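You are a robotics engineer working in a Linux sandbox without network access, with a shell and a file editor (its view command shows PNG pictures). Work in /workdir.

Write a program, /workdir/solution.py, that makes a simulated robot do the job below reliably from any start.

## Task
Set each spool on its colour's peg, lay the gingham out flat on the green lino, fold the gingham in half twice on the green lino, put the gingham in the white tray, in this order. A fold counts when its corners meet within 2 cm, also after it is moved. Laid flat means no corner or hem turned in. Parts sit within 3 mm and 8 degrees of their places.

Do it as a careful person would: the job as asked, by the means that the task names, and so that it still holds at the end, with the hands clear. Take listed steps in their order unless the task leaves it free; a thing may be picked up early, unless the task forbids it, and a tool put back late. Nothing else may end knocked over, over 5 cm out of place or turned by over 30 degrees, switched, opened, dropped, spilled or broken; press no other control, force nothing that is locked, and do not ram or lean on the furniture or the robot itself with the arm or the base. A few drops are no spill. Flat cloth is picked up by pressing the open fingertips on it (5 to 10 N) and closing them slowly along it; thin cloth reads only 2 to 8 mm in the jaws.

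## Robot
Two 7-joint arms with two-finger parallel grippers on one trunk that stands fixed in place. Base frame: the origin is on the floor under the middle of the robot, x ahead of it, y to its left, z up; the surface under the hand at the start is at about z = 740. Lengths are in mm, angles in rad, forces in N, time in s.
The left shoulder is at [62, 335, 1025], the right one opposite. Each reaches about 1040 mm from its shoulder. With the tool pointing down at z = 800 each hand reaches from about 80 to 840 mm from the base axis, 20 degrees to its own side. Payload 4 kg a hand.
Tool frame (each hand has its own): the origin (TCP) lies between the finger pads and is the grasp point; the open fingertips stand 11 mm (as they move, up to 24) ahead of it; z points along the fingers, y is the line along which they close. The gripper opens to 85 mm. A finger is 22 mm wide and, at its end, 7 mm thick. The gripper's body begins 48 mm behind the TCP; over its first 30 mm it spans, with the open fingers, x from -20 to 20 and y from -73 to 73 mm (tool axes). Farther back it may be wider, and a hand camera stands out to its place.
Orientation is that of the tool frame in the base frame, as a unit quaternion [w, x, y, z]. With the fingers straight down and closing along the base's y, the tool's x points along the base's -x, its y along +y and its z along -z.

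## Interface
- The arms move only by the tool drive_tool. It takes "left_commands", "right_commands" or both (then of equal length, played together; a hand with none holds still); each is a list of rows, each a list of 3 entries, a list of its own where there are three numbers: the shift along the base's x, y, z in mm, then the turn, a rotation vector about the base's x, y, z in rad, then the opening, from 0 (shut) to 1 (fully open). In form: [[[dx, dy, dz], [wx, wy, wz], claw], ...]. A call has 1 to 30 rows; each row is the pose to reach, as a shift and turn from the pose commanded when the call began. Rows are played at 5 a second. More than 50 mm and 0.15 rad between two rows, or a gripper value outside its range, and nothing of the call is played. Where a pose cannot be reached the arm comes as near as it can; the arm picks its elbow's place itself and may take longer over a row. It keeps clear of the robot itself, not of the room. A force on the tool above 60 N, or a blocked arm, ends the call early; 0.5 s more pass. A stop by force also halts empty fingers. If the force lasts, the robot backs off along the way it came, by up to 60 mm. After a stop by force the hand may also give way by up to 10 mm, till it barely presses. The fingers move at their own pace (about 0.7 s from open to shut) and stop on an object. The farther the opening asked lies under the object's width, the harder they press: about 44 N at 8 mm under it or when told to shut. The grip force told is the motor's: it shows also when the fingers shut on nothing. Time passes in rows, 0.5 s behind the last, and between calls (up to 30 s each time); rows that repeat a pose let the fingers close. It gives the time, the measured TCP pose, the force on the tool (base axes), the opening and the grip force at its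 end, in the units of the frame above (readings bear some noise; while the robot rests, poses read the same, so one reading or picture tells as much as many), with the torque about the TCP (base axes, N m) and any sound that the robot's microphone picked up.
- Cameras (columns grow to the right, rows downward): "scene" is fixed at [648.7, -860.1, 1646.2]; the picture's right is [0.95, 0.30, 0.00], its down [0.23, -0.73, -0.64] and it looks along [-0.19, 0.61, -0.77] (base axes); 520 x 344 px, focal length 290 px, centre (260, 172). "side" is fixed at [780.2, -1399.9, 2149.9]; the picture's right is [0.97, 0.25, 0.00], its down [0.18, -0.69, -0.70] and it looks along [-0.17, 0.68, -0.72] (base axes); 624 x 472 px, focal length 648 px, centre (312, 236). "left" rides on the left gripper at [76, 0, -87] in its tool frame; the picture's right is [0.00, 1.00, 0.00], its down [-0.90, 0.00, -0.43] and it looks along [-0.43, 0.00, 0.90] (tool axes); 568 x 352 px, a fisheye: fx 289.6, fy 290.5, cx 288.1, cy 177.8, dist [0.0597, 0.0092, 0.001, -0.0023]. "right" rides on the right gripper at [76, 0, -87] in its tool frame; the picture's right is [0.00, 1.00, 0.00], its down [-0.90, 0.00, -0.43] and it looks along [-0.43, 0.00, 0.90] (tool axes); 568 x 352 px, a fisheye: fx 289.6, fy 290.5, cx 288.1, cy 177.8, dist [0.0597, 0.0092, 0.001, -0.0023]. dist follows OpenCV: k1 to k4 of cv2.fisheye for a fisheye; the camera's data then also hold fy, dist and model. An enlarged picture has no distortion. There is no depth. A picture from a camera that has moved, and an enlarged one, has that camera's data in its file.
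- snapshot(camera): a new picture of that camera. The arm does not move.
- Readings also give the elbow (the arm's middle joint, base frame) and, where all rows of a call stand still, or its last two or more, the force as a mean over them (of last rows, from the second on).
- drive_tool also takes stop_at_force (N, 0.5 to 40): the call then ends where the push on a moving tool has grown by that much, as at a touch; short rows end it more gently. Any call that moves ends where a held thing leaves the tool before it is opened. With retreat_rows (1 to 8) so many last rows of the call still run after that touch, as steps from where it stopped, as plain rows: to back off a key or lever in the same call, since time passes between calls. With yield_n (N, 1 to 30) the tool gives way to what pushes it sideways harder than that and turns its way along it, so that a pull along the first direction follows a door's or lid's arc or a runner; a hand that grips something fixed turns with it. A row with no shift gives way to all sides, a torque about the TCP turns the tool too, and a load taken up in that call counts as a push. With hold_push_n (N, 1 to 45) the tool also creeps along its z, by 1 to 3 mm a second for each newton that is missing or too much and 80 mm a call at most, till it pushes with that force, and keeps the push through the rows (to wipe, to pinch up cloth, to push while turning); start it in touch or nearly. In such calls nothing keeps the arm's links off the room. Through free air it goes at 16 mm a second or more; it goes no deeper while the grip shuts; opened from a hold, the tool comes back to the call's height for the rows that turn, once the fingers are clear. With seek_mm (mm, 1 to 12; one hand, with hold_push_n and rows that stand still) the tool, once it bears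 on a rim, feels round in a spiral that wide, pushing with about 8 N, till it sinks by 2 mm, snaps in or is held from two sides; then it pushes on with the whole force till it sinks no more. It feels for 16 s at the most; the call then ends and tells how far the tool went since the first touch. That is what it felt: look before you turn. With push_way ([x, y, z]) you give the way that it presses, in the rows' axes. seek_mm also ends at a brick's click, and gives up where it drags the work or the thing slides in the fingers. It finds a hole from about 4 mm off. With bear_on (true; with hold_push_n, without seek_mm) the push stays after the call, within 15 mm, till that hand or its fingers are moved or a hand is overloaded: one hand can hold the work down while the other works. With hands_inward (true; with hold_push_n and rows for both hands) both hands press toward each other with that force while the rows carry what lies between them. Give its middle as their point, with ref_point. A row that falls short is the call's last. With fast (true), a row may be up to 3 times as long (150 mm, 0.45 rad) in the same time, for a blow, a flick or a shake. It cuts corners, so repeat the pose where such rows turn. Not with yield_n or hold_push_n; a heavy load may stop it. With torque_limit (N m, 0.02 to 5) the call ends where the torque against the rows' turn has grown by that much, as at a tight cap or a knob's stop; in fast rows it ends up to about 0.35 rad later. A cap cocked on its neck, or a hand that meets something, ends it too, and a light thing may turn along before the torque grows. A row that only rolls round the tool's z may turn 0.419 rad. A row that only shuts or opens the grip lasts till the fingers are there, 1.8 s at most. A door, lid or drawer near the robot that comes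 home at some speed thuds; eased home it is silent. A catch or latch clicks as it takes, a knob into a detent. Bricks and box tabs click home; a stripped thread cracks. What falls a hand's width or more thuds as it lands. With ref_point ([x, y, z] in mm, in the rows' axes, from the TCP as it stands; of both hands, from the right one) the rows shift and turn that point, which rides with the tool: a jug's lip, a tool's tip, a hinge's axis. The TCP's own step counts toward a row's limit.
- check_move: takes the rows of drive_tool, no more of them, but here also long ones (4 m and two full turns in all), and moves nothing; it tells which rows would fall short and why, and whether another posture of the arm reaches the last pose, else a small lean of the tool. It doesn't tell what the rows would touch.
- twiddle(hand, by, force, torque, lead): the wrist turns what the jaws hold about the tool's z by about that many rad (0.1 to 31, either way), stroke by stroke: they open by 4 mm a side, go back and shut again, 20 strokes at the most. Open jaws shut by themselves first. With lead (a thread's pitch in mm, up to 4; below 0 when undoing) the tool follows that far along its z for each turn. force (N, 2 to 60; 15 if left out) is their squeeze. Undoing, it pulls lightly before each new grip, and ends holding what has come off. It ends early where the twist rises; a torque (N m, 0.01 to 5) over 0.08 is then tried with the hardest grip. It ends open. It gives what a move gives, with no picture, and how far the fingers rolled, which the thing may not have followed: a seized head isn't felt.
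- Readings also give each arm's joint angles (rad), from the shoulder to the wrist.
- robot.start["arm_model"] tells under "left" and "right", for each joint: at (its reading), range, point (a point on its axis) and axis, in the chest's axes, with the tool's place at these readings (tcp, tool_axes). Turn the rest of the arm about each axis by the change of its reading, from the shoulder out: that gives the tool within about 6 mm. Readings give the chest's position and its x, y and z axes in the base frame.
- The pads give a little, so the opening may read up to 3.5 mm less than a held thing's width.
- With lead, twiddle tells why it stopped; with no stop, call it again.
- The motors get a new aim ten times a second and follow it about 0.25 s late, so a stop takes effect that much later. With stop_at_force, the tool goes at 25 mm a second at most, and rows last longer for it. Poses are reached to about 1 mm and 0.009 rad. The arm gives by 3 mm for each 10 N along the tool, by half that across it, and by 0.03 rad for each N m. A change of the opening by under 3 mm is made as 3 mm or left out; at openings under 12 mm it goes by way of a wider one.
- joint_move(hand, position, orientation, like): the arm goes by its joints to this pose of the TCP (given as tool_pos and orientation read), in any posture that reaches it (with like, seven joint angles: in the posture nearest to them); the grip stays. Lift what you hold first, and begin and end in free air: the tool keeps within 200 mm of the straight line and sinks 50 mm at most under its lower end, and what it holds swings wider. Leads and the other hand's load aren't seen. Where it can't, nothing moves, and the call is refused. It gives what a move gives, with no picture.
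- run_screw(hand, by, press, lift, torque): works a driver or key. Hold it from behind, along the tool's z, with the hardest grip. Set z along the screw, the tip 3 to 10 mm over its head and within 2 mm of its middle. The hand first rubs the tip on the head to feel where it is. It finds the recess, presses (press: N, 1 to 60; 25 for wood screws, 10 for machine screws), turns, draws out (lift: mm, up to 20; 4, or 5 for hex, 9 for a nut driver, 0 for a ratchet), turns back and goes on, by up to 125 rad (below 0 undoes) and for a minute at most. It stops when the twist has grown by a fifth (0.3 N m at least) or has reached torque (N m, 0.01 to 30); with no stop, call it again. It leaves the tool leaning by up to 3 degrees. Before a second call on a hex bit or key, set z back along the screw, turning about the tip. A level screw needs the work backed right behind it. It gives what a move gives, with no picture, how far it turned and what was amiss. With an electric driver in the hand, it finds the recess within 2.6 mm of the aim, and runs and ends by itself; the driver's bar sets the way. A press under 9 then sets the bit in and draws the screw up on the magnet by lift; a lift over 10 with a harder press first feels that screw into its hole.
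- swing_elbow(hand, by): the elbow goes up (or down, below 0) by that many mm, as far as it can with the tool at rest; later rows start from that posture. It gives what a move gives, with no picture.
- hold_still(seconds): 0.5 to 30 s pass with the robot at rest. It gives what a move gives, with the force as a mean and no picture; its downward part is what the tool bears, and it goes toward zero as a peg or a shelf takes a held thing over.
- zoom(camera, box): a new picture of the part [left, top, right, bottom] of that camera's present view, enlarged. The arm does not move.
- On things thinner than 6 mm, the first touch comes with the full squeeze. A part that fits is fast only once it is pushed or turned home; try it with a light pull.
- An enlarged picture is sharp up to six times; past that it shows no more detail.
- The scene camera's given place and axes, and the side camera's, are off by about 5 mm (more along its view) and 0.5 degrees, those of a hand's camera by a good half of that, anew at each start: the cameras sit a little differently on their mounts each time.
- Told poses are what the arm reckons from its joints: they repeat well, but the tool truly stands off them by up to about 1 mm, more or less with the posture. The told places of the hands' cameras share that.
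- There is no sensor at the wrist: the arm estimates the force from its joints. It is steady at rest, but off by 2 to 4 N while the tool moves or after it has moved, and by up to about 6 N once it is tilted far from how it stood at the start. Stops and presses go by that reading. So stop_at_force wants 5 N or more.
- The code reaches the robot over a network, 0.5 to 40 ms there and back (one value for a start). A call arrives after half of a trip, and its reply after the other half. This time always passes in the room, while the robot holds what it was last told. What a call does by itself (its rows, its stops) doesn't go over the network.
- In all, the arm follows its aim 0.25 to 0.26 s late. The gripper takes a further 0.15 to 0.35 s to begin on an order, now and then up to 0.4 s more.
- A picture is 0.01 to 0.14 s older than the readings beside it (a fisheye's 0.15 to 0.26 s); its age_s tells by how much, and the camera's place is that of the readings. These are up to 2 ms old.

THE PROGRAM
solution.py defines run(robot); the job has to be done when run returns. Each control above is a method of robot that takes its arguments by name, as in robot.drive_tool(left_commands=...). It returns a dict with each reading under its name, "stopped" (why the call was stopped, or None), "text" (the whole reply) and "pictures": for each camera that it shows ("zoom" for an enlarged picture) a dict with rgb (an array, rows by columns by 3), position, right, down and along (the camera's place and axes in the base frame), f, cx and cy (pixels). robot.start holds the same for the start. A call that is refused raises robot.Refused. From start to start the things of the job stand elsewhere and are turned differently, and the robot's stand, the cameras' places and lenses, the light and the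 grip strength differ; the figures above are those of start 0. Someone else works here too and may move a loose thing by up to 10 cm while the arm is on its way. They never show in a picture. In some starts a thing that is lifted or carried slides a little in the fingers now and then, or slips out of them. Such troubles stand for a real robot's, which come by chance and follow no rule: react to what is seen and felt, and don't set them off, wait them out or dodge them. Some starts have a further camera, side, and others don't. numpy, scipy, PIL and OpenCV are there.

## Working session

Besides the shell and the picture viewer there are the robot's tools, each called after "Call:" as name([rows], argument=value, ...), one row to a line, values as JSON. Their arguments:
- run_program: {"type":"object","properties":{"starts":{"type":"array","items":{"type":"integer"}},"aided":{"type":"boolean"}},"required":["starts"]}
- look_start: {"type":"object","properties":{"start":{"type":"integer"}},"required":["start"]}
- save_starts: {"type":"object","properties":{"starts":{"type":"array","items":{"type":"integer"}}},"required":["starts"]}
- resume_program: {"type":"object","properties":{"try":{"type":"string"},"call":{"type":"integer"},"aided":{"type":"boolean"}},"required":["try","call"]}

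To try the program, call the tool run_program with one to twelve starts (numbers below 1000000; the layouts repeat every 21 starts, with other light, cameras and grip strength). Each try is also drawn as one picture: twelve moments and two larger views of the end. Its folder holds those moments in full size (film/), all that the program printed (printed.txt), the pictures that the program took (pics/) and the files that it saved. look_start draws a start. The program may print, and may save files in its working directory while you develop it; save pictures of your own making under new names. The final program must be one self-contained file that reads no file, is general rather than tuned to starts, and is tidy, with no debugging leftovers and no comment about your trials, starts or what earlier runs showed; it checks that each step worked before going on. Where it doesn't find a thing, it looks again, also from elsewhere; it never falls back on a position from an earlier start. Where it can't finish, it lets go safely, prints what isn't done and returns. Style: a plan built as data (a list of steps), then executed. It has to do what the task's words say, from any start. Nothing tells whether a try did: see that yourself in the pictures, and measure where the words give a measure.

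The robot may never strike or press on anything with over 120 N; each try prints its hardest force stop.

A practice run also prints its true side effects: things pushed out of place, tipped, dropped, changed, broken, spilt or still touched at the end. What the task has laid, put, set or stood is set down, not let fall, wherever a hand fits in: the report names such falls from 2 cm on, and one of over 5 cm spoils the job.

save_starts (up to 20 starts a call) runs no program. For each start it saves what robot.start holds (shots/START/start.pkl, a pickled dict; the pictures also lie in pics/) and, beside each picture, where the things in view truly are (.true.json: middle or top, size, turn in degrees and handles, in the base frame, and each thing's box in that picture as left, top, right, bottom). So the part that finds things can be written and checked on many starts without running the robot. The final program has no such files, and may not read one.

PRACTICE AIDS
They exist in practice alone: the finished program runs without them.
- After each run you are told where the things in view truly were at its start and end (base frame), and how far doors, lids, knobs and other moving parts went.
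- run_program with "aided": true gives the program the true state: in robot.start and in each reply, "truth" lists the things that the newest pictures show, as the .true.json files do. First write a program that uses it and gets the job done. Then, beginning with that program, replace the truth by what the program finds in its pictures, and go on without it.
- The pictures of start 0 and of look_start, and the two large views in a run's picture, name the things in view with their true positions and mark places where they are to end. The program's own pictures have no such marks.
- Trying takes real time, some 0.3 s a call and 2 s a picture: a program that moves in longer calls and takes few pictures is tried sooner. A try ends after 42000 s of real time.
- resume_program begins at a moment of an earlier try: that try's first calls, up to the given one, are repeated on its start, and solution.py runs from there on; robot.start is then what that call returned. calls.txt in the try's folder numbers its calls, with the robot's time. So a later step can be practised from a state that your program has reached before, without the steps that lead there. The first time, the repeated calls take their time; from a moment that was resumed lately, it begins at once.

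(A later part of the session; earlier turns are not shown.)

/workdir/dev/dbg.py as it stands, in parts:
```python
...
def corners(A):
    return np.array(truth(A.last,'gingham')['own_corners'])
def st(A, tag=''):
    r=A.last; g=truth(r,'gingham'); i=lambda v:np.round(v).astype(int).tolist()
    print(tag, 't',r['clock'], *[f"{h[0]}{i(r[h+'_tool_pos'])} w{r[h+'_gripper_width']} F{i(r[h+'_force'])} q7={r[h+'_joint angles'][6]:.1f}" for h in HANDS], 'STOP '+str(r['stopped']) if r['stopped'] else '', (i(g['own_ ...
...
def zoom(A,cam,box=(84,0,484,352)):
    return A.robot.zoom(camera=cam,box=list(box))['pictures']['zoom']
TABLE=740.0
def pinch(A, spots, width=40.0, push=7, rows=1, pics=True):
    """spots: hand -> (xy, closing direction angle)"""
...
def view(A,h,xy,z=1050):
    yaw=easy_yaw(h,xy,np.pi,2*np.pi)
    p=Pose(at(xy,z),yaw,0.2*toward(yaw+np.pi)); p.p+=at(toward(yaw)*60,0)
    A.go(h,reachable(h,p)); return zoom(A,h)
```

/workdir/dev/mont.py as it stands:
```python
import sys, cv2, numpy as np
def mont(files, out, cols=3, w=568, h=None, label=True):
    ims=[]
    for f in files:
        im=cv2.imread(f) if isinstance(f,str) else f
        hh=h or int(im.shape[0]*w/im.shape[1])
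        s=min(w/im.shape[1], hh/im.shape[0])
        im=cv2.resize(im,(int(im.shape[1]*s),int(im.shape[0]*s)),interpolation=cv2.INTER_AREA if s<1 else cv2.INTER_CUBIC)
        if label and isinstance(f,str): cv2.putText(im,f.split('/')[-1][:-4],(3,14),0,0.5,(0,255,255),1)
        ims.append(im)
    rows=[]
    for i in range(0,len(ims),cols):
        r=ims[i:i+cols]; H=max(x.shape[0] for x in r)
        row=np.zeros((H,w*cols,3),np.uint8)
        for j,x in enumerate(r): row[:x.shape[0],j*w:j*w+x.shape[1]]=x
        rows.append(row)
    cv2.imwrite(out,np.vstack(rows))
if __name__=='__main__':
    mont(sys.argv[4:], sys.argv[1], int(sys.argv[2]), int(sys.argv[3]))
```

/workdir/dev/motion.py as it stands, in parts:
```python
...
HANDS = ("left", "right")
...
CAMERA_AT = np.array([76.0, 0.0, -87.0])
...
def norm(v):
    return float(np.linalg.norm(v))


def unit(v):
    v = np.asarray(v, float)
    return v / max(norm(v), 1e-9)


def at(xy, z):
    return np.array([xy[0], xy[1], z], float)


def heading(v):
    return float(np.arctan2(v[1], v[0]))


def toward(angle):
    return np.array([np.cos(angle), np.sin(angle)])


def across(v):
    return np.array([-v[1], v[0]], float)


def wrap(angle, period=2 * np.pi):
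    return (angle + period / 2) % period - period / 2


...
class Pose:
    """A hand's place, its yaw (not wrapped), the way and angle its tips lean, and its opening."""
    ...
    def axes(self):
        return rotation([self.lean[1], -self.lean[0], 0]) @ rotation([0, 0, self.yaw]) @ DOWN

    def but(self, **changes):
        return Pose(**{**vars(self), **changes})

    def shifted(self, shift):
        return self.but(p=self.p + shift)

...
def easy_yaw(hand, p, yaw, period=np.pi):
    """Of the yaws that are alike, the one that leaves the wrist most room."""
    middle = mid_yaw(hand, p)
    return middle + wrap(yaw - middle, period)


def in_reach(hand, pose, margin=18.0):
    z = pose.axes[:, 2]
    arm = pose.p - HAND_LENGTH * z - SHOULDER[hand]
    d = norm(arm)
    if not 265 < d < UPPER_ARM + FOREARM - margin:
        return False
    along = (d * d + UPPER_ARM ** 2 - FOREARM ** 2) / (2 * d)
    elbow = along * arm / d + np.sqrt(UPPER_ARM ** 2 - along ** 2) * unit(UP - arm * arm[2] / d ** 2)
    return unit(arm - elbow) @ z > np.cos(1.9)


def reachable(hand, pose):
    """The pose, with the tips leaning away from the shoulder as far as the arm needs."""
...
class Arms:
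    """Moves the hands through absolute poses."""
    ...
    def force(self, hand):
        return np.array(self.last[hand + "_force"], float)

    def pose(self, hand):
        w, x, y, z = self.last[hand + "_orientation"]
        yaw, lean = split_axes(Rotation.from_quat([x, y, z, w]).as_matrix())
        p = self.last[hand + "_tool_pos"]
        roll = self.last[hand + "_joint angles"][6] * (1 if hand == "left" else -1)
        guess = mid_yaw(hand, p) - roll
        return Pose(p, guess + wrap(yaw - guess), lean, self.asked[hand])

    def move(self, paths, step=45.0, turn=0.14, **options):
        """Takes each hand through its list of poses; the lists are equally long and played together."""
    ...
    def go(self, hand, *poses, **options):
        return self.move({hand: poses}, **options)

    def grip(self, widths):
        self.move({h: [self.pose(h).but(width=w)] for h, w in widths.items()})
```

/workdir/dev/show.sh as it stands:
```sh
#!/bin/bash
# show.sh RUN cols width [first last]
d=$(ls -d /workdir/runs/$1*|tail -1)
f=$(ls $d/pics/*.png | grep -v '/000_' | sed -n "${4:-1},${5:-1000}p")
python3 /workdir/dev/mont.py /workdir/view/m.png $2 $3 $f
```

View /workdir/view/m.png

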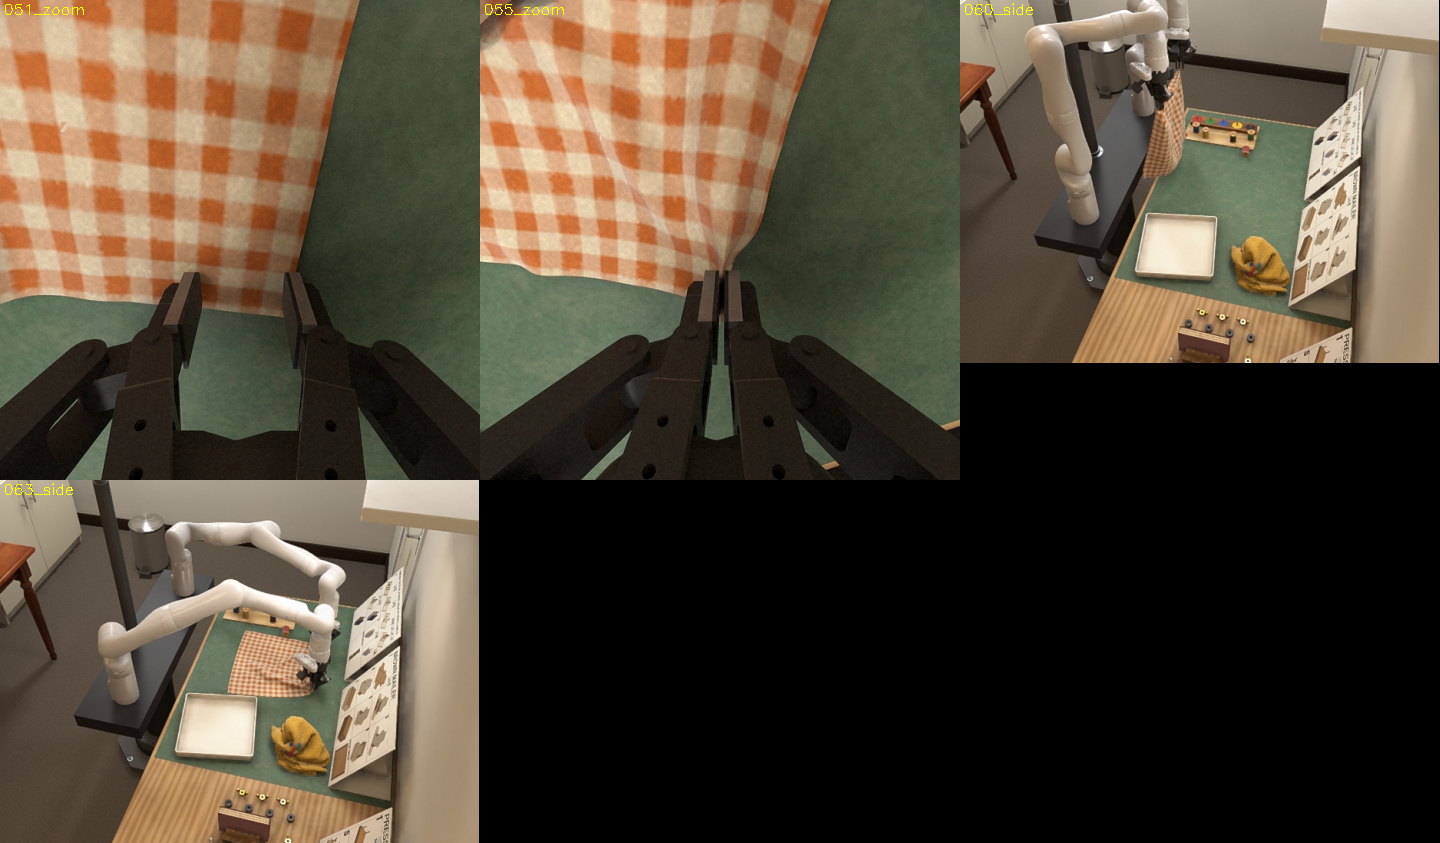

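```bash
cd /workdir && sed -i 's/margin=18.0/margin=30.0/' dev/motion.py && cat >> dev/dbg.py <<'E'
def pair(A,c,z,d,u,yaws):
    return {h:[reachable(h,Pose(at(c+u*d/2*s,z),yaws[h],width=0))] for h,s in (('left',1),('right',-1))}
def stretch(A,c,z,u,yaws,most):
    for k in range(4):
        f0=(A.force('right')-A.force('left'))[:2]@u/2
        A.move(pair(A,c,z,most,u,yaws),stop_at_force=7); 
        d=norm(A.pose('left').p-A.pose('right').p); f=(A.force('right')-A.force('left'))[:2]@u/2
        print(' stretch',round(d),round(f0,1),round(f,1),A.last['clock'])
        if f>2.5 or not A.last['stopped']: break
    return d
E
cat > dev/e7.py <<'E'
def run(robot):
    A=Arms(robot); t=time.time(); L=np.array([540.,-85])
    A.go('right',Pose([450,-400,1000],np.pi))
    view(A,'left',L+[40,40],1050); st(A,'seen')
    C=corners(A)[:,:2]
    e=unit(C[0]-C[3]); f=-across(e)
    pinch(A,{'left':(C[0]-e*18+f*22,heading(f)),'right':(C[3]+e*18+f*22,heading(f))},pics=False)
    l=A.pose('left'); r=A.pose('right')
    d=norm(l.p-r.p); print(d,l.yaw,r.yaw)
    u=np.array([0,1.]); n=np.array([1.,0]); c=L+[-230,50]
    yaws={'left':l.yaw,'right':r.yaw}
    A.move(pair(A,L+[0,80],1000,d-10,e,yaws),step=35)
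    dy=wrap(heading(u)-heading(e))
    for k in (1,2,3):
        yaws={'left':l.yaw+dy*k/3,'right':r.yaw+dy*k/3}
        A.move(pair(A,L+[0,80]+(c-L-[0,80])*k/3,1000+55*k,d-10,toward(heading(e)+dy*k/3),yaws),step=35)
    st(A,'up')
    d=stretch(A,c,1165,u,yaws,400)-6; st(A,'taut')
    robot.snapshot(camera='side')
    A.move(pair(A,c+n*400,770,d,u,yaws),step=25); st(A,'laid')
    zoom(A,'left')
    A.grip({'left':40,'right':40})
    A.move({h:[reachable(h,A.pose(h).shifted([0,0,80]))] for h in HANDS})
    A.go('right',Pose([450,-400,1000],np.pi))
    view(A,'left',c+n*230,1050); st(A,'seen')
    print(time.time()-t)
E
cat dev/motion.py dev/dbg.py dev/e7.py > solution.py; rm view/m.png; tail -1 runs/010*/calls.txt
```

```text
48 99.6 s drive_tool
```

Call:
resume_program(try="010_start0", call=48, aided=true)

```text
start 0: the program ran to its end; ended at 141 s after 20 calls; force stops 0; side effects: none; picture: runs/011_start0/film.png
truly, at the start (base frame, mm): red linen spool middle [565.0, 176.0, 769.0], turned 163.0 degrees; green linen spool middle [574.0, 238.0, 769.0], turned -177.0 degrees; blue linen spool middle [334.0, 231.0, 769.0], turned -153.0 degrees; yellow linen spool middle [383.0, 207.0, 769.0], turned -90.0 degrees; black linen spool middle [503.0, 207.0, 769.0], turned -90.0 degrees; gingham middle [723.0, 247.0, 761.0], its own corners [[741.0, 226.0, 743.0], [740.0, 115.0, 752.0], [776.0, 162.0, 754.0], [647.0, 346.0, 741.0]], 26% lying open; green lino top [540.0, -85.0, 740.0], turned -90.0 degrees; fabric tray top [432.0, -390.0, 744.0], turned -80.0 degrees; thread stand middle [443.0, 295.0, 772.0], turned -90.0 degrees; thread board middle [443.0, 255.0, 744.0], turned -90.0 degrees
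truly, at the end (base frame, mm): red linen spool middle [569.0, 150.0, 754.0], turned -174.0 degrees; green linen spool middle [574.0, 238.0, 769.0], turned -177.0 degrees; blue linen spool middle [334.0, 231.0, 769.0], turned -153.0 degrees; yellow linen spool middle [383.0, 207.0, 769.0], turned -90.0 degrees; black linen spool middle [503.0, 207.0, 769.0], turned -90.0 degrees; gingham middle [573.0, -7.0, 744.0], its own corners [[734.0, 127.0, 765.0], [475.0, 173.0, 741.0], [387.0, -180.0, 746.0], [719.0, -178.0, 762.0]], 84% lying open; green lino top [540.0, -85.0, 740.0], turned -90.0 degrees; fabric tray top [432.0, -390.0, 744.0], turned -80.0 degrees; white tray middle [432.0, -390.0, 755.0], turned -80.0 degrees; yellow painting t-shirt middle [716.0, -410.0, 775.0], its own corners (two of the hem, then the upper outer ends) [[797.0, -414.0, 742.0], [721.0, -433.0, 741.0], [700.0, -311.0, 741.0], [777.0, -483.0, 743.0]], the middle of its top edge [624.0, -357.0, 742.0], 17% lying open; wing nut middle [577.0, -620.0, 751.0], turned -10.0 degrees; black collar middle [545.0, -665.0, 746.0], turned -90.0 degrees; wing nut middle [642.0, -620.0, 751.0], turned 7.0 degrees; black collar middle [610.0, -665.0, 746.0], turned -90.0 degrees; wing nut middle [707.0, -620.0, 751.0], turned -2.0 degrees; thread board middle [443.0, 255.0, 744.0], turned -90.0 degrees
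 1050] w85.2 F[0, 1, -2] q7=-0.8 r[450, -399, 1000] w85.2 F[-1, 2, -1] q7=0.2  ([[723, 118, 745], [772, -136, 750], [422, -228, 741], [403, 129, 741]], 0.82)
 over t 110.4 l[704, 96, 769] w40.4 F[-1, 0, 0] q7=-0.3 r[420, 106, 768] w40.0 F[-1, 0, -1] q7=-0.8  ([[723, 118, 745], [772, -136, 750], [422, -228, 741], [403, 129, 741]], 0.82)
 press t 111.4 l[705, 96, 764] w40.8 F[-2, 0, 6] q7=-0.3 r[421, 108, 764] w40.4 F[-4, -1, 11] q7=-0.8  ([[724, 117, 745], [772, -136, 750], [421, -227, 741], [403, 130, 740]], 0.82)
 shut t 116.9 l[705, 95, 768] w2.4 F[-1, 0, 7] q7=-0.3 r[422, 108, 766] w3.2 F[-2, -1, 6] q7=-0.8  ([[723, 96, 753], [771, -151, 749], [407, -207, 741], [405, 110, 741]], 0.78)
 lifted t 117.8 l[704, 96, 790] w2.4 F[-2, -1, 0] q7=-0.3 r[421, 106, 790] w2.8 F[0, -1, -3] q7=-0.8  ([[721, 97, 776], [767, -159, 749], [401, -199, 741], [404, 107, 765]], 0.79)
282.9629127641996 3.107595928355301 3.1135944827080273
up t 124.7 l[310, 102, 1165] w2.4 F[1, 0, -1] q7=-2.3 r[310, -171, 1165] w2.8 F[-2, 2, -3] q7=1.0  ([[309, 117, 1150], [399, 101, 858], [341, -191, 826], [310, -188, 1138]], 0.11)
  NOT OK {'left': (array([ 310.,  165., 1165.]), 4.71, array([0., 0.]), array([ 311.,  113., 1164.]), 4.71, [0.853, 0.038, 0.154, 1.442, -0.007, 1.66, -2.274]), 'right': (array([ 310., -235., 1165.]), 4.72, array([0., 0.]), array([ 309., -183., 1164.]), 4.72, [0.576, -0.059, 0.045, 1.538, 0.0, 1.66, 1.052])} stopped in row 1 (left hand): the force on the tool changed by as much as was asked; the commanded pose now lies on the row's line, as far along as the tool got ["stopped in row 1 (left hand): the force on the tool changed by as much as was asked; the commanded pose now lies on the row's line, as far along as the tool got"]
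 stretch 296 1.1 2.8 126.2
taut t 126.2 l[311, 113, 1164] w2.4 F[0, -3, 0] q7=-2.3 r[309, -183, 1164] w2.4 F[-2, 3, -1] q7=1.1 STOP stopped in row 1 (left hand): the force on the tool changed by as much as was asked; the commanded pose now lies on the row's line, as far along as the tool got ([[309, 128, 1149], [406, 102, 860], [324, -177, 812], [303, -186, 1130]], 0.08)
laid t 131.4 l[710, 110, 771] w2.4 F[-1, -1, 0] q7=-1.8 r[711, -180, 770] w2.4 F[-2, 0, 1] q7=1.4  ([[708, 126, 755], [475, 173, 741], [386, -180, 746], [699, -179, 742]], 0.78)
seen t 141.2 l[482, -35, 1051] w84.8 F[-1, 0, 0] q7=-0.8 r[450, -400, 1000] w85.2 F[0, 2, -2] q7=0.4  ([[734, 127, 765], [475, 173, 741], [387, -180, 746], [719, -178, 762]], 0.84)
157.63854455947876
```

```bash
cd /workdir && dev/show.sh 011 2 500; tail -1 runs/011*/calls.txt
```

```text
68 141.2 s zoom
```

View /workdir/view/m.png

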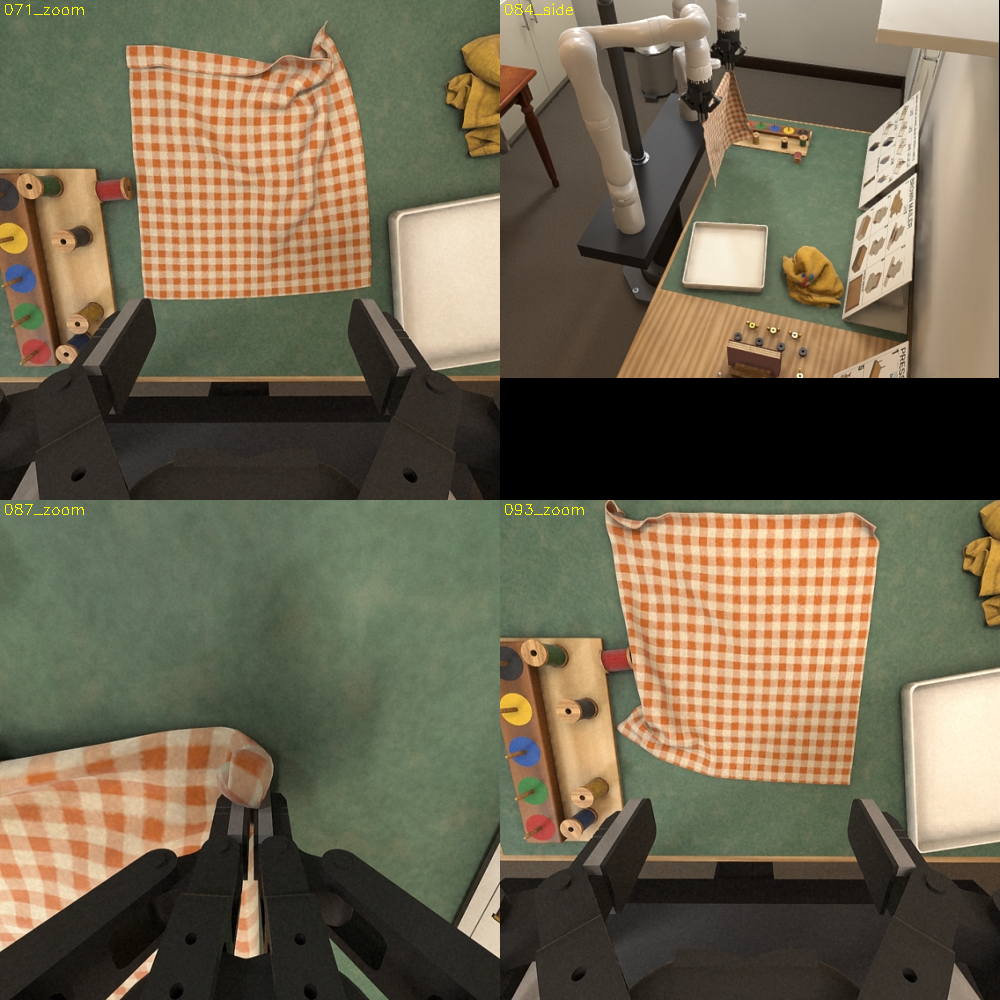

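```bash
cd /workdir
cat >> dev/dbg.py <<'E'
def wipe(A,strokes,push=5,step=12):
    """strokes: hand -> (from xy, to xy)"""
    P={h:reachable(h,Pose(at(b,TABLE+24+5),easy_yaw(h,b,heading(b-a)-np.pi/2),width=0)).but(p=at(a,TABLE+24+5)) for h,(a,b) in strokes.items()}
    A.move({h:[reachable(h,p.shifted([0,0,70])),p] for h,p in P.items()})
    A.move({h:[p.shifted([0,0,-3])]*2 for h,p in P.items()},hold_push_n=push); st(A,' press')
    A.move({h:[A.pose(h).shifted(at(b-a,0))] for h,(a,b) in strokes.items()},hold_push_n=push,step=step); st(A,' wiped')
    A.move({h:[reachable(h,A.pose(h).shifted([0,0,70]))] for h in P})
E
cat > dev/e8.py <<'E'
def run(robot):
    A=Arms(robot); t=time.time(); L=np.array([540.,-85])
    C=corners(A)[:,:2]
    m=(C[1]+C[3])/2; u=unit(C[1]-C[3]); u=unit([-0.66,0.75])
    wipe(A,{'left':(m+u*110,m+u*245),'right':(m-u*110,m-u*245)})
    A.go('right',Pose([450,-400,1000],np.pi))
    view(A,'left',L+[60,40],1050); st(A,'seen')
    C=corners(A)[:,:2]
    m=(C[0]+C[2])/2; u=unit(C[0]-C[2])
    wipe(A,{'left':(m+u*120,m+u*260),'right':(m-u*120,m-u*260)})
    A.go('right',Pose([450,-400,1000],np.pi))
    view(A,'left',L+[60,40],1050); st(A,'seen')
    print(time.time()-t)
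E
cat dev/motion.py dev/dbg.py dev/e8.py > solution.py; rm view/m.png
```

```text
(no output)
```

Call:
resume_program(try="011_start0", call=67, aided=true)

```text
start 0: the program ran to its end; ended at 149 s after 3 calls; force stops 0; side effects: cover fabric is still touched; picture: runs/012_start0/film.png
truly, at the start (base frame, mm): red linen spool middle [565.0, 176.0, 769.0], turned 163.0 degrees; green linen spool middle [574.0, 238.0, 769.0], turned -177.0 degrees; blue linen spool middle [334.0, 231.0, 769.0], turned -153.0 degrees; yellow linen spool middle [383.0, 207.0, 769.0], turned -90.0 degrees; black linen spool middle [503.0, 207.0, 769.0], turned -90.0 degrees; gingham middle [723.0, 247.0, 761.0], its own corners [[741.0, 226.0, 743.0], [740.0, 115.0, 752.0], [776.0, 162.0, 754.0], [647.0, 346.0, 741.0]], 26% lying open; green lino top [540.0, -85.0, 740.0], turned -90.0 degrees; fabric tray top [432.0, -390.0, 744.0], turned -80.0 degrees; thread stand middle [443.0, 295.0, 772.0], turned -90.0 degrees; thread board middle [443.0, 255.0, 744.0], turned -90.0 degrees
truly, at the end (base frame, mm): red linen spool middle [569.0, 150.0, 754.0], turned -174.0 degrees; green linen spool middle [574.0, 238.0, 769.0], turned -177.0 degrees; blue linen spool middle [334.0, 231.0, 769.0], turned -153.0 degrees; yellow linen spool middle [383.0, 207.0, 769.0], turned -90.0 degrees; black linen spool middle [503.0, 207.0, 769.0], turned -90.0 degrees; gingham middle [572.0, 25.0, 748.0], its own corners [[696.0, 131.0, 752.0], [460.0, 173.0, 747.0], [442.0, -129.0, 747.0], [734.0, -165.0, 768.0]], 65% lying open; green lino top [540.0, -85.0, 740.0], turned -90.0 degrees; fabric tray top [432.0, -390.0, 744.0], turned -80.0 degrees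; thread board middle [443.0, 255.0, 744.0], turned -90.0 degrees; thread stand middle [443.0, 295.0, 772.0], turned -90.0 degrees; mailer leaflet middle [932.0, -320.0, 873.0], turned -90.0 degrees; yellow painting t-shirt middle [716.0, -410.0, 775.0], its own corners (two of the hem, then the upper outer ends) [[797.0, -414.0, 742.0], [721.0, -433.0, 741.0], [700.0, -311.0, 741.0], [777.0, -483.0, 743.0]], the middle of its top edge [624.0, -357.0, 742.0], 17% lying open; binding leaflet middle [932.0, 150.0, 873.0], turned -90.0 degrees; white tray middle [432.0, -390.0, 755.0], turned -80.0 degrees
 press t 145.8 l[524, 80, 765] w0.0 F[0, 0, 6] q7=-1.2 r[671, -84, 766] w0.0 F[-2, -1, 6] q7=0.5  ([[734, 127, 765], [475, 173, 741], [387, -180, 746], [720, -179, 762]], 0.84)
  NOT OK {'left': (array([435., 181., 765.]), 3.87, array([ 0., -0.]), array([488., 144., 769.]), 3.83, [0.391, 0.679, 0.0, 1.988, -0.079, 0.283, -1.009]), 'right': (array([ 760., -186.,  766.]), 3.87, array([0.06, 0.01]), array([ 736., -128.,  766.]), 3.87, [0.281, 1.227, 0.178, 0.649, -0.311, 1.26, 0.595])} stopped in row 12 (left hand): the arm was blocked; the commanded pose is now the measured one ['stops so far: 1', 'stopped in row 12 (left hand): the arm was blocked; the commanded pose is now the measured one']
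```

```bash
cd /workdir && dev/show.sh 012 2 500; tail -1 runs/012*/calls.txt
```

```text
70 149.2 s drive_toolls: cannot access '/workdir/runs/012_start0/pics/*.png': No such file or directory
Traceback (most recent call last):
  File "/workdir/dev/mont.py", line 19, in <module>
    mont(sys.argv[4:], sys.argv[1], int(sys.argv[2]), int(sys.argv[3]))
    ~~~~^^^^^^^^^^^^^^^^^^^^^^^^^^^^^^^^^^^^^^^^^^^^^^^^^^^^^^^^^^^^^^^
  File "/workdir/dev/mont.py", line 17, in mont
    cv2.imwrite(out,np.vstack(rows))
                    ~~~~~~~~~^^^^^^
ValueError: need at least one array to concatenate
```

View /workdir/view/m.png

```text
The path /workdir/view/m.png does not exist. Please provide a valid path.
```

```bash
cd /workdir
ls runs/012*/film; python3 dev/mont.py view/m.png 2 624 $(ls runs/012*/film/*.png | tail -2)
```

```text
00_99s.png
01_106s.png
02_106s.png
03_117s.png
04_125s.png
05_125s.png
06_131s.png
07_131s.png
08_141s.png
09_149s.png
10_149s.png
11_149s.png
```

View /workdir/view/m.png

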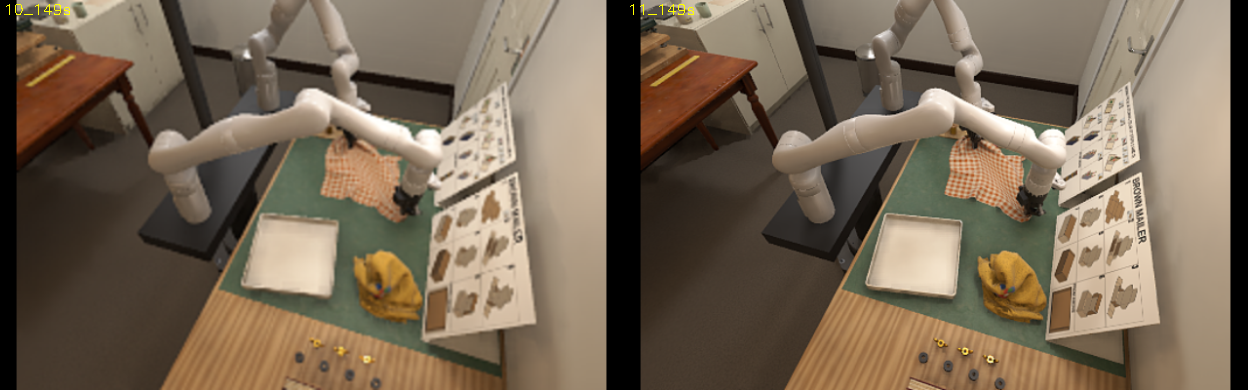

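```bash
cd /workdir
cat >> dev/dbg.py <<'E'
def spy(A,cam,X,half=70):
    q=A.pose(cam); R=q.axes; d=R.T@(np.array(X,float)-q.p)-CAMERA_AT
    c=np.array([d[1], d@[-0.9025,0,-0.4306], d@[-0.4306,0,0.9025]])
    th=np.arctan2(norm(c[:2]),c[2]); uv=unit(c[:2])*th*(1+0.06*th*th)*290+[288,178]
    h=half/norm(d)*290
    return zoom(A,cam,(max(0,uv[0]-h),max(0,uv[1]-h),min(568,uv[0]+h),min(352,uv[1]+h)))
E
cat > dev/e9.py <<'E'
def run(robot):
    A=Arms(robot); t=time.time(); L=np.array([540.,-85])
    C=corners(A)[:,:2]; c=C[2]
    for y,w,inner in ((c[1]+14,24,20),(c[1]+110,40,30)):
        x=c[0]+(y-c[1])*0.02
        X=[x,y,760]
        A.go('left',Pose([x-10,y+190,840],4.71,0.7*toward(4.71)))
        pinch(A,{'right':(np.array([x+inner-w/2,y]),0.0)},width=w,push=6,pics=False)
        spy(A,'left',X,55); zoom(A,'right',(184,90,384,290))
        r=A.pose('right')
        A.go('right',r.shifted([0,0,40]),r.shifted([0,0,-22]))
        A.go('right',*[A.pose('right').shifted([0,0,-4])]*2,hold_push_n=5); st(A,'down')
        A.go('right',A.pose('right').but(width=w+4),hold_push_n=5); st(A,'open')
        A.go('right',A.pose('right').shifted([0,0,70])); st(A,'up')
        spy(A,'left',X,55); zoom(A,'right',(184,40,384,240))
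    print(time.time()-t)
E
cat dev/motion.py dev/dbg.py dev/e9.py > solution.py; rm -f view/m.png
```

```text
(no output)
```

Call:
resume_program(try="011_start0", call=67, aided=true)

```text
start 0: the program ran to its end; ended at 172 s after 26 calls; force stops 0; side effects: none; picture: runs/013_start0/film.png
truly, at the start (base frame, mm): red linen spool middle [565.0, 176.0, 769.0], turned 163.0 degrees; green linen spool middle [574.0, 238.0, 769.0], turned -177.0 degrees; blue linen spool middle [334.0, 231.0, 769.0], turned -153.0 degrees; yellow linen spool middle [383.0, 207.0, 769.0], turned -90.0 degrees; black linen spool middle [503.0, 207.0, 769.0], turned -90.0 degrees; gingham middle [723.0, 247.0, 761.0], its own corners [[741.0, 226.0, 743.0], [740.0, 115.0, 752.0], [776.0, 162.0, 754.0], [647.0, 346.0, 741.0]], 26% lying open; green lino top [540.0, -85.0, 740.0], turned -90.0 degrees; fabric tray top [432.0, -390.0, 744.0], turned -80.0 degrees; thread stand middle [443.0, 295.0, 772.0], turned -90.0 degrees; thread board middle [443.0, 255.0, 744.0], turned -90.0 degrees
truly, at the end (base frame, mm): red linen spool middle [569.0, 150.0, 754.0], turned -174.0 degrees; green linen spool middle [574.0, 238.0, 769.0], turned -177.0 degrees; blue linen spool middle [334.0, 231.0, 769.0], turned -153.0 degrees; yellow linen spool middle [383.0, 207.0, 769.0], turned -90.0 degrees; black linen spool middle [503.0, 207.0, 769.0], turned -90.0 degrees; gingham middle [551.0, -16.0, 745.0], its own corners [[735.0, 117.0, 756.0], [456.0, 161.0, 741.0], [354.0, -157.0, 742.0], [680.0, -196.0, 762.0]], 81% lying open; green lino top [540.0, -85.0, 740.0], turned -90.0 degrees; fabric tray top [432.0, -390.0, 744.0], turned -80.0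 degrees; thread board middle [443.0, 255.0, 744.0], turned -90.0 degrees; thread stand middle [443.0, 295.0, 772.0], turned -90.0 degrees; white tray middle [432.0, -390.0, 755.0], turned -80.0 degrees
w84.8 F[-1, -2, -2] q7=-0.7 r[395, -166, 770] w23.6 F[1, -1, -2] q7=1.2  ([[734, 127, 765], [475, 173, 741], [387, -180, 746], [719, -178, 762]], 0.84)
 press t 149.8 l[377, 24, 840] w84.8 F[-1, -2, -2] q7=-0.7 r[398, -166, 765] w24.0 F[-1, -2, 9] q7=1.2  ([[734, 127, 765], [475, 173, 741], [388, -180, 746], [719, -178, 762]], 0.84)
 shut t 155.3 l[377, 24, 840] w84.8 F[-1, -2, -2] q7=-0.7 r[397, -165, 766] w8.0 F[1, 0, 6] q7=1.2  ([[735, 127, 765], [475, 173, 741], [394, -173, 752], [715, -182, 762]], 0.83)
 lifted t 156.7 l[377, 24, 840] w84.8 F[-1, -2, -2] q7=-0.7 r[395, -166, 792] w1.6 F[-2, 0, -2] q7=1.2  ([[736, 126, 765], [475, 173, 741], [395, -174, 778], [712, -185, 762]], 0.84)
down t 158.9 l[377, 24, 840] w84.8 F[0, -2, -2] q7=-0.7 r[396, -166, 770] w1.6 F[0, 1, 8] q7=1.2  ([[735, 122, 766], [472, 171, 741], [396, -174, 756], [704, -190, 762]], 0.83)
open t 160.0 l[377, 24, 840] w84.8 F[0, -2, -2] q7=-0.7 r[396, -166, 768] w27.6 F[1, 0, 0] q7=1.2  ([[735, 122, 766], [472, 171, 741], [384, -177, 754], [704, -190, 762]], 0.84)
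up t 160.9 l[377, 24, 840] w84.8 F[0, -2, -2] q7=-0.7 r[396, -166, 838] w27.6 F[-1, 1, -2] q7=1.1  ([[735, 122, 766], [472, 171, 741], [380, -178, 749], [704, -190, 762]], 0.84)
 over t 163.9 l[379, 120, 840] w84.8 F[0, -3, -1] q7=-0.6 r[400, -70, 768] w39.6 F[-1, 1, 0] q7=1.0  ([[735, 122, 766], [472, 171, 741], [380, -178, 749], [704, -190, 762]], 0.84)
 press t 164.8 l[379, 120, 840] w84.8 F[0, -3, -1] q7=-0.6 r[400, -70, 764] w40.0 F[-1, 0, 8] q7=1.0  ([[735, 122, 766], [472, 171, 741], [380, -178, 749], [704, -190, 762]], 0.84)
 shut t 166.2 l[379, 120, 840] w84.8 F[0, -3, -1] q7=-0.6 r[401, -69, 766] w2.4 F[0, 1, 6] q7=1.0  ([[728, 116, 766], [467, 167, 741], [365, -170, 744], [694, -193, 762]], 0.82)
 lifted t 166.9 l[379, 120, 840] w84.8 F[0, -3, -1] q7=-0.6 r[399, -70, 792] w2.4 F[1, -1, 0] q7=1.0  ([[727, 116, 766], [464, 165, 741], [365, -167, 746], [693, -193, 762]], 0.81)
down t 169.1 l[379, 120, 840] w84.8 F[0, -3, -1] q7=-0.6 r[400, -70, 766] w2.4 F[-2, 0, 8] q7=0.9  ([[735, 117, 756], [456, 161, 741], [358, -155, 741], [680, -196, 762]], 0.8)
open t 170.6 l[379, 120, 840] w84.8 F[0, -3, -1] q7=-0.6 r[399, -70, 763] w44.8 F[-4, 1, 2] q7=0.9  ([[735, 117, 756], [456, 161, 741], [356, -152, 741], [680, -196, 762]], 0.8)
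up t 171.6 l[379, 120, 840] w84.8 F[0, -3, -1] q7=-0.6 r[399, -70, 832] w44.8 F[0, 0, -4] q7=0.9  ([[735, 117, 756], [456, 161, 741], [354, -157, 742], [680, -196, 762]], 0.81)
92.16228675842285
```

```bash
cd /workdir && dev/show.sh 013 4 360; tail -1 runs/013*/calls.txt
```

```text
93 171.7 s zoom
```

View /workdir/view/m.png

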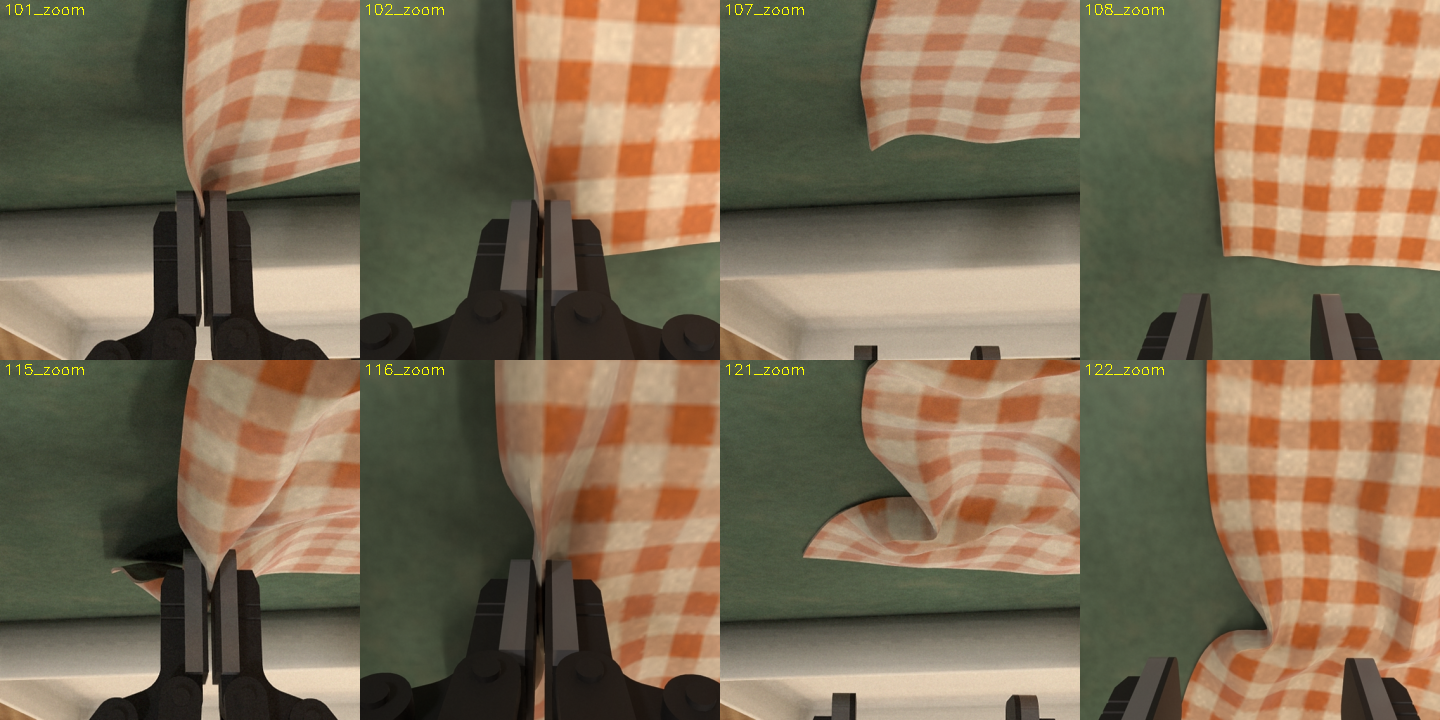

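```bash
cd /workdir
cat >> dev/dbg.py <<'E'
def by_tip(tip,yaw,lean=(0,0),width=0):
    q=Pose(tip,yaw,lean,width); return q.shifted(-24*q.axes[:,2])
E
sed -n 68,82p runs/013*/calls.txt | tr '\n' ';'
cat > dev/e10.py <<'E'
def run(robot):
    A=Arms(robot); t=time.time(); L=np.array([540.,-85])
    C=corners(A)[:,:2]
    A.move({'left':[A.pose('left').shifted([0,60,100])],'right':[A.pose('right').shifted([0,0,50])]})
    A.move({'left':[Pose([600,150,900],np.pi)],'right':[Pose([600,-200,900],np.pi)]})
    e=unit(C[0]-C[3]); f=across(e)
    S={'left':C[0]-e*14+f*10,'right':C[3]+e*14+f*10}
    pinch(A,{h:(S[h],heading(f)) for h in HANDS},width=26,push=6,pics=False)
    for h in HANDS: zoom(A,h,(184,90,384,290))
    Y={h:A.pose(h).yaw for h in HANDS}
    T={'right':C[2]+e*14-f*12}; T['left']=T['right']+S['left']-S['right']
    A.move({h:[by_tip(at(S[h]+(T[h]-S[h])*s,TABLE+z),Y[h],-f*l) for s,z,l in ((0.25,85,0.1),(0.5,150,0.3),(0.75,90,0.6),(1,16,0.7))] for h in HANDS},step=20); st(A,'over')
    print(T)
    for h in HANDS: zoom(A,h,(184,90,384,290))
    robot.snapshot(camera='side')
    A.grip({h:16 for h in HANDS}); st(A,'open')
    A.move({h:[A.pose(h).shifted(-A.pose(h).axes[:,2]*40),A.pose(h).shifted([-30,0,100])] for h in HANDS},step=20); st(A,'back')
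    A.go('right',Pose([450,-400,1000],np.pi))
    view(A,'left',L+[-20,60],980); st(A,'seen')
    print(time.time()-t)
E
cat dev/motion.py dev/dbg.py dev/e10.py > solution.py; rm -f view/m.png
```

```text
68 145.2 s drive_tool;69 148.7 s drive_tool;70 149.8 s drive_tool;71 155.3 s drive_tool;72 156.7 s drive_tool;73 156.7 s zoom;74 156.8 s zoom;75 157.9 s drive_tool;76 158.9 s drive_tool;77 160.0 s drive_tool;78 160.9 s drive_tool;79 161.0 s zoom;80 161.0 s zoom;81 162.2 s drive_tool;82 163.9 s drive_tool;
```

Call:
resume_program(try="013_start0", call=80, aided=true)

```text
start 0: the program ran to its end; ended at 185 s after 9 calls; force stops 0; side effects: cover fabric is still touched; picture: runs/014_start0/film.png
truly, at the start (base frame, mm): red linen spool middle [565.0, 176.0, 769.0], turned 163.0 degrees; green linen spool middle [574.0, 238.0, 769.0], turned -177.0 degrees; blue linen spool middle [334.0, 231.0, 769.0], turned -153.0 degrees; yellow linen spool middle [383.0, 207.0, 769.0], turned -90.0 degrees; black linen spool middle [503.0, 207.0, 769.0], turned -90.0 degrees; gingham middle [723.0, 247.0, 761.0], its own corners [[741.0, 226.0, 743.0], [740.0, 115.0, 752.0], [776.0, 162.0, 754.0], [647.0, 346.0, 741.0]], 26% lying open; green lino top [540.0, -85.0, 740.0], turned -90.0 degrees; fabric tray top [432.0, -390.0, 744.0], turned -80.0 degrees; thread stand middle [443.0, 295.0, 772.0], turned -90.0 degrees; thread board middle [443.0, 255.0, 744.0], turned -90.0 degrees
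truly, at the end (base frame, mm): red linen spool middle [557.0, 149.0, 754.0], turned -174.0 degrees; green linen spool middle [574.0, 238.0, 769.0], turned -177.0 degrees; blue linen spool middle [334.0, 231.0, 769.0], turned -153.0 degrees; yellow linen spool middle [383.0, 207.0, 769.0], turned -90.0 degrees; black linen spool middle [503.0, 207.0, 769.0], turned -90.0 degrees; gingham middle [504.0, 15.0, 750.0], its own corners [[413.0, 131.0, 780.0], [476.0, 174.0, 741.0], [388.0, -177.0, 746.0], [647.0, -67.0, 743.0]], 48% lying open; green lino top [540.0, -85.0, 740.0], turned -90.0 degrees; fabric tray top [432.0, -390.0, 744.0], turned -80.0 degrees; thread board middle [443.0, 255.0, 744.0], turned -90.0 degrees; thread stand middle [443.0, 295.0, 772.0], turned -90.0 degrees; white tray middle [432.0, -390.0, 755.0], turned -80.0 degrees; yellow painting t-shirt middle [716.0, -410.0, 775.0], its own corners (two of the hem, then the upper outer ends) [[797.0, -414.0, 742.0], [721.0, -433.0, 741.0], [700.0, -311.0, 741.0], [777.0, -483.0, 743.0]], the middle of its top edge [624.0, -357.0, 742.0], 17% lying open
 over t 170.6 l[725, 109, 770] w26.0 F[0, 0, 0] q7=1.2 r[696, -175, 770] w25.6 F[-1, 1, 0] q7=1.3  ([[738, 123, 765], [472, 171, 741], [380, -178, 749], [710, -191, 745]], 0.84)
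 press t 171.5 l[724, 109, 765] w26.4 F[-1, 1, 8] q7=1.2 r[696, -175, 766] w25.6 F[-1, -1, 5] q7=1.3  ([[743, 129, 762], [472, 171, 741], [380, -178, 749], [710, -191, 741]], 0.84)
 shut t 173.5 l[724, 109, 766] w1.6 F[-2, 0, 6] q7=1.2 r[697, -175, 766] w0.0 F[-2, 0, 6] q7=1.3  ([[730, 121, 767], [478, 174, 741], [380, -174, 748], [706, -187, 742]], 0.82)
 lifted t 174.4 l[723, 110, 792] w1.6 F[-1, 0, 2] q7=1.2 r[695, -176, 789] w0.0 F[-2, 1, 0] q7=1.3  ([[731, 121, 792], [478, 174, 741], [382, -174, 748], [716, -182, 753]], 0.83)
  NOT OK {'left': (array([406., 120., 774.]), 1.48, array([ 0.7 , -0.07]), array([406., 120., 775.]), 1.48, [0.696, 0.829, -0.293, 2.531, 2.316, 0.995, -1.571]), 'right': (array([ 378., -164.,  774.]), 4.61, array([ 0.7 , -0.07]), array([ 392., -162.,  787.]), 4.61, [0.141, 1.478, -1.431, 2.531, 1.883, 2.053, -1.157])} None ['right hand out of reach, approached as far as the arm can: row 23 (row 23: joint 4, 6 at its end (1 is at the shoulder); short by 19.0 mm and 0.017 rad)']
```

```bash
cd /workdir && dev/show.sh 014 3 440; tail -1 runs/014*/calls.txt
```

```text
89 184.6 s drive_tool
```

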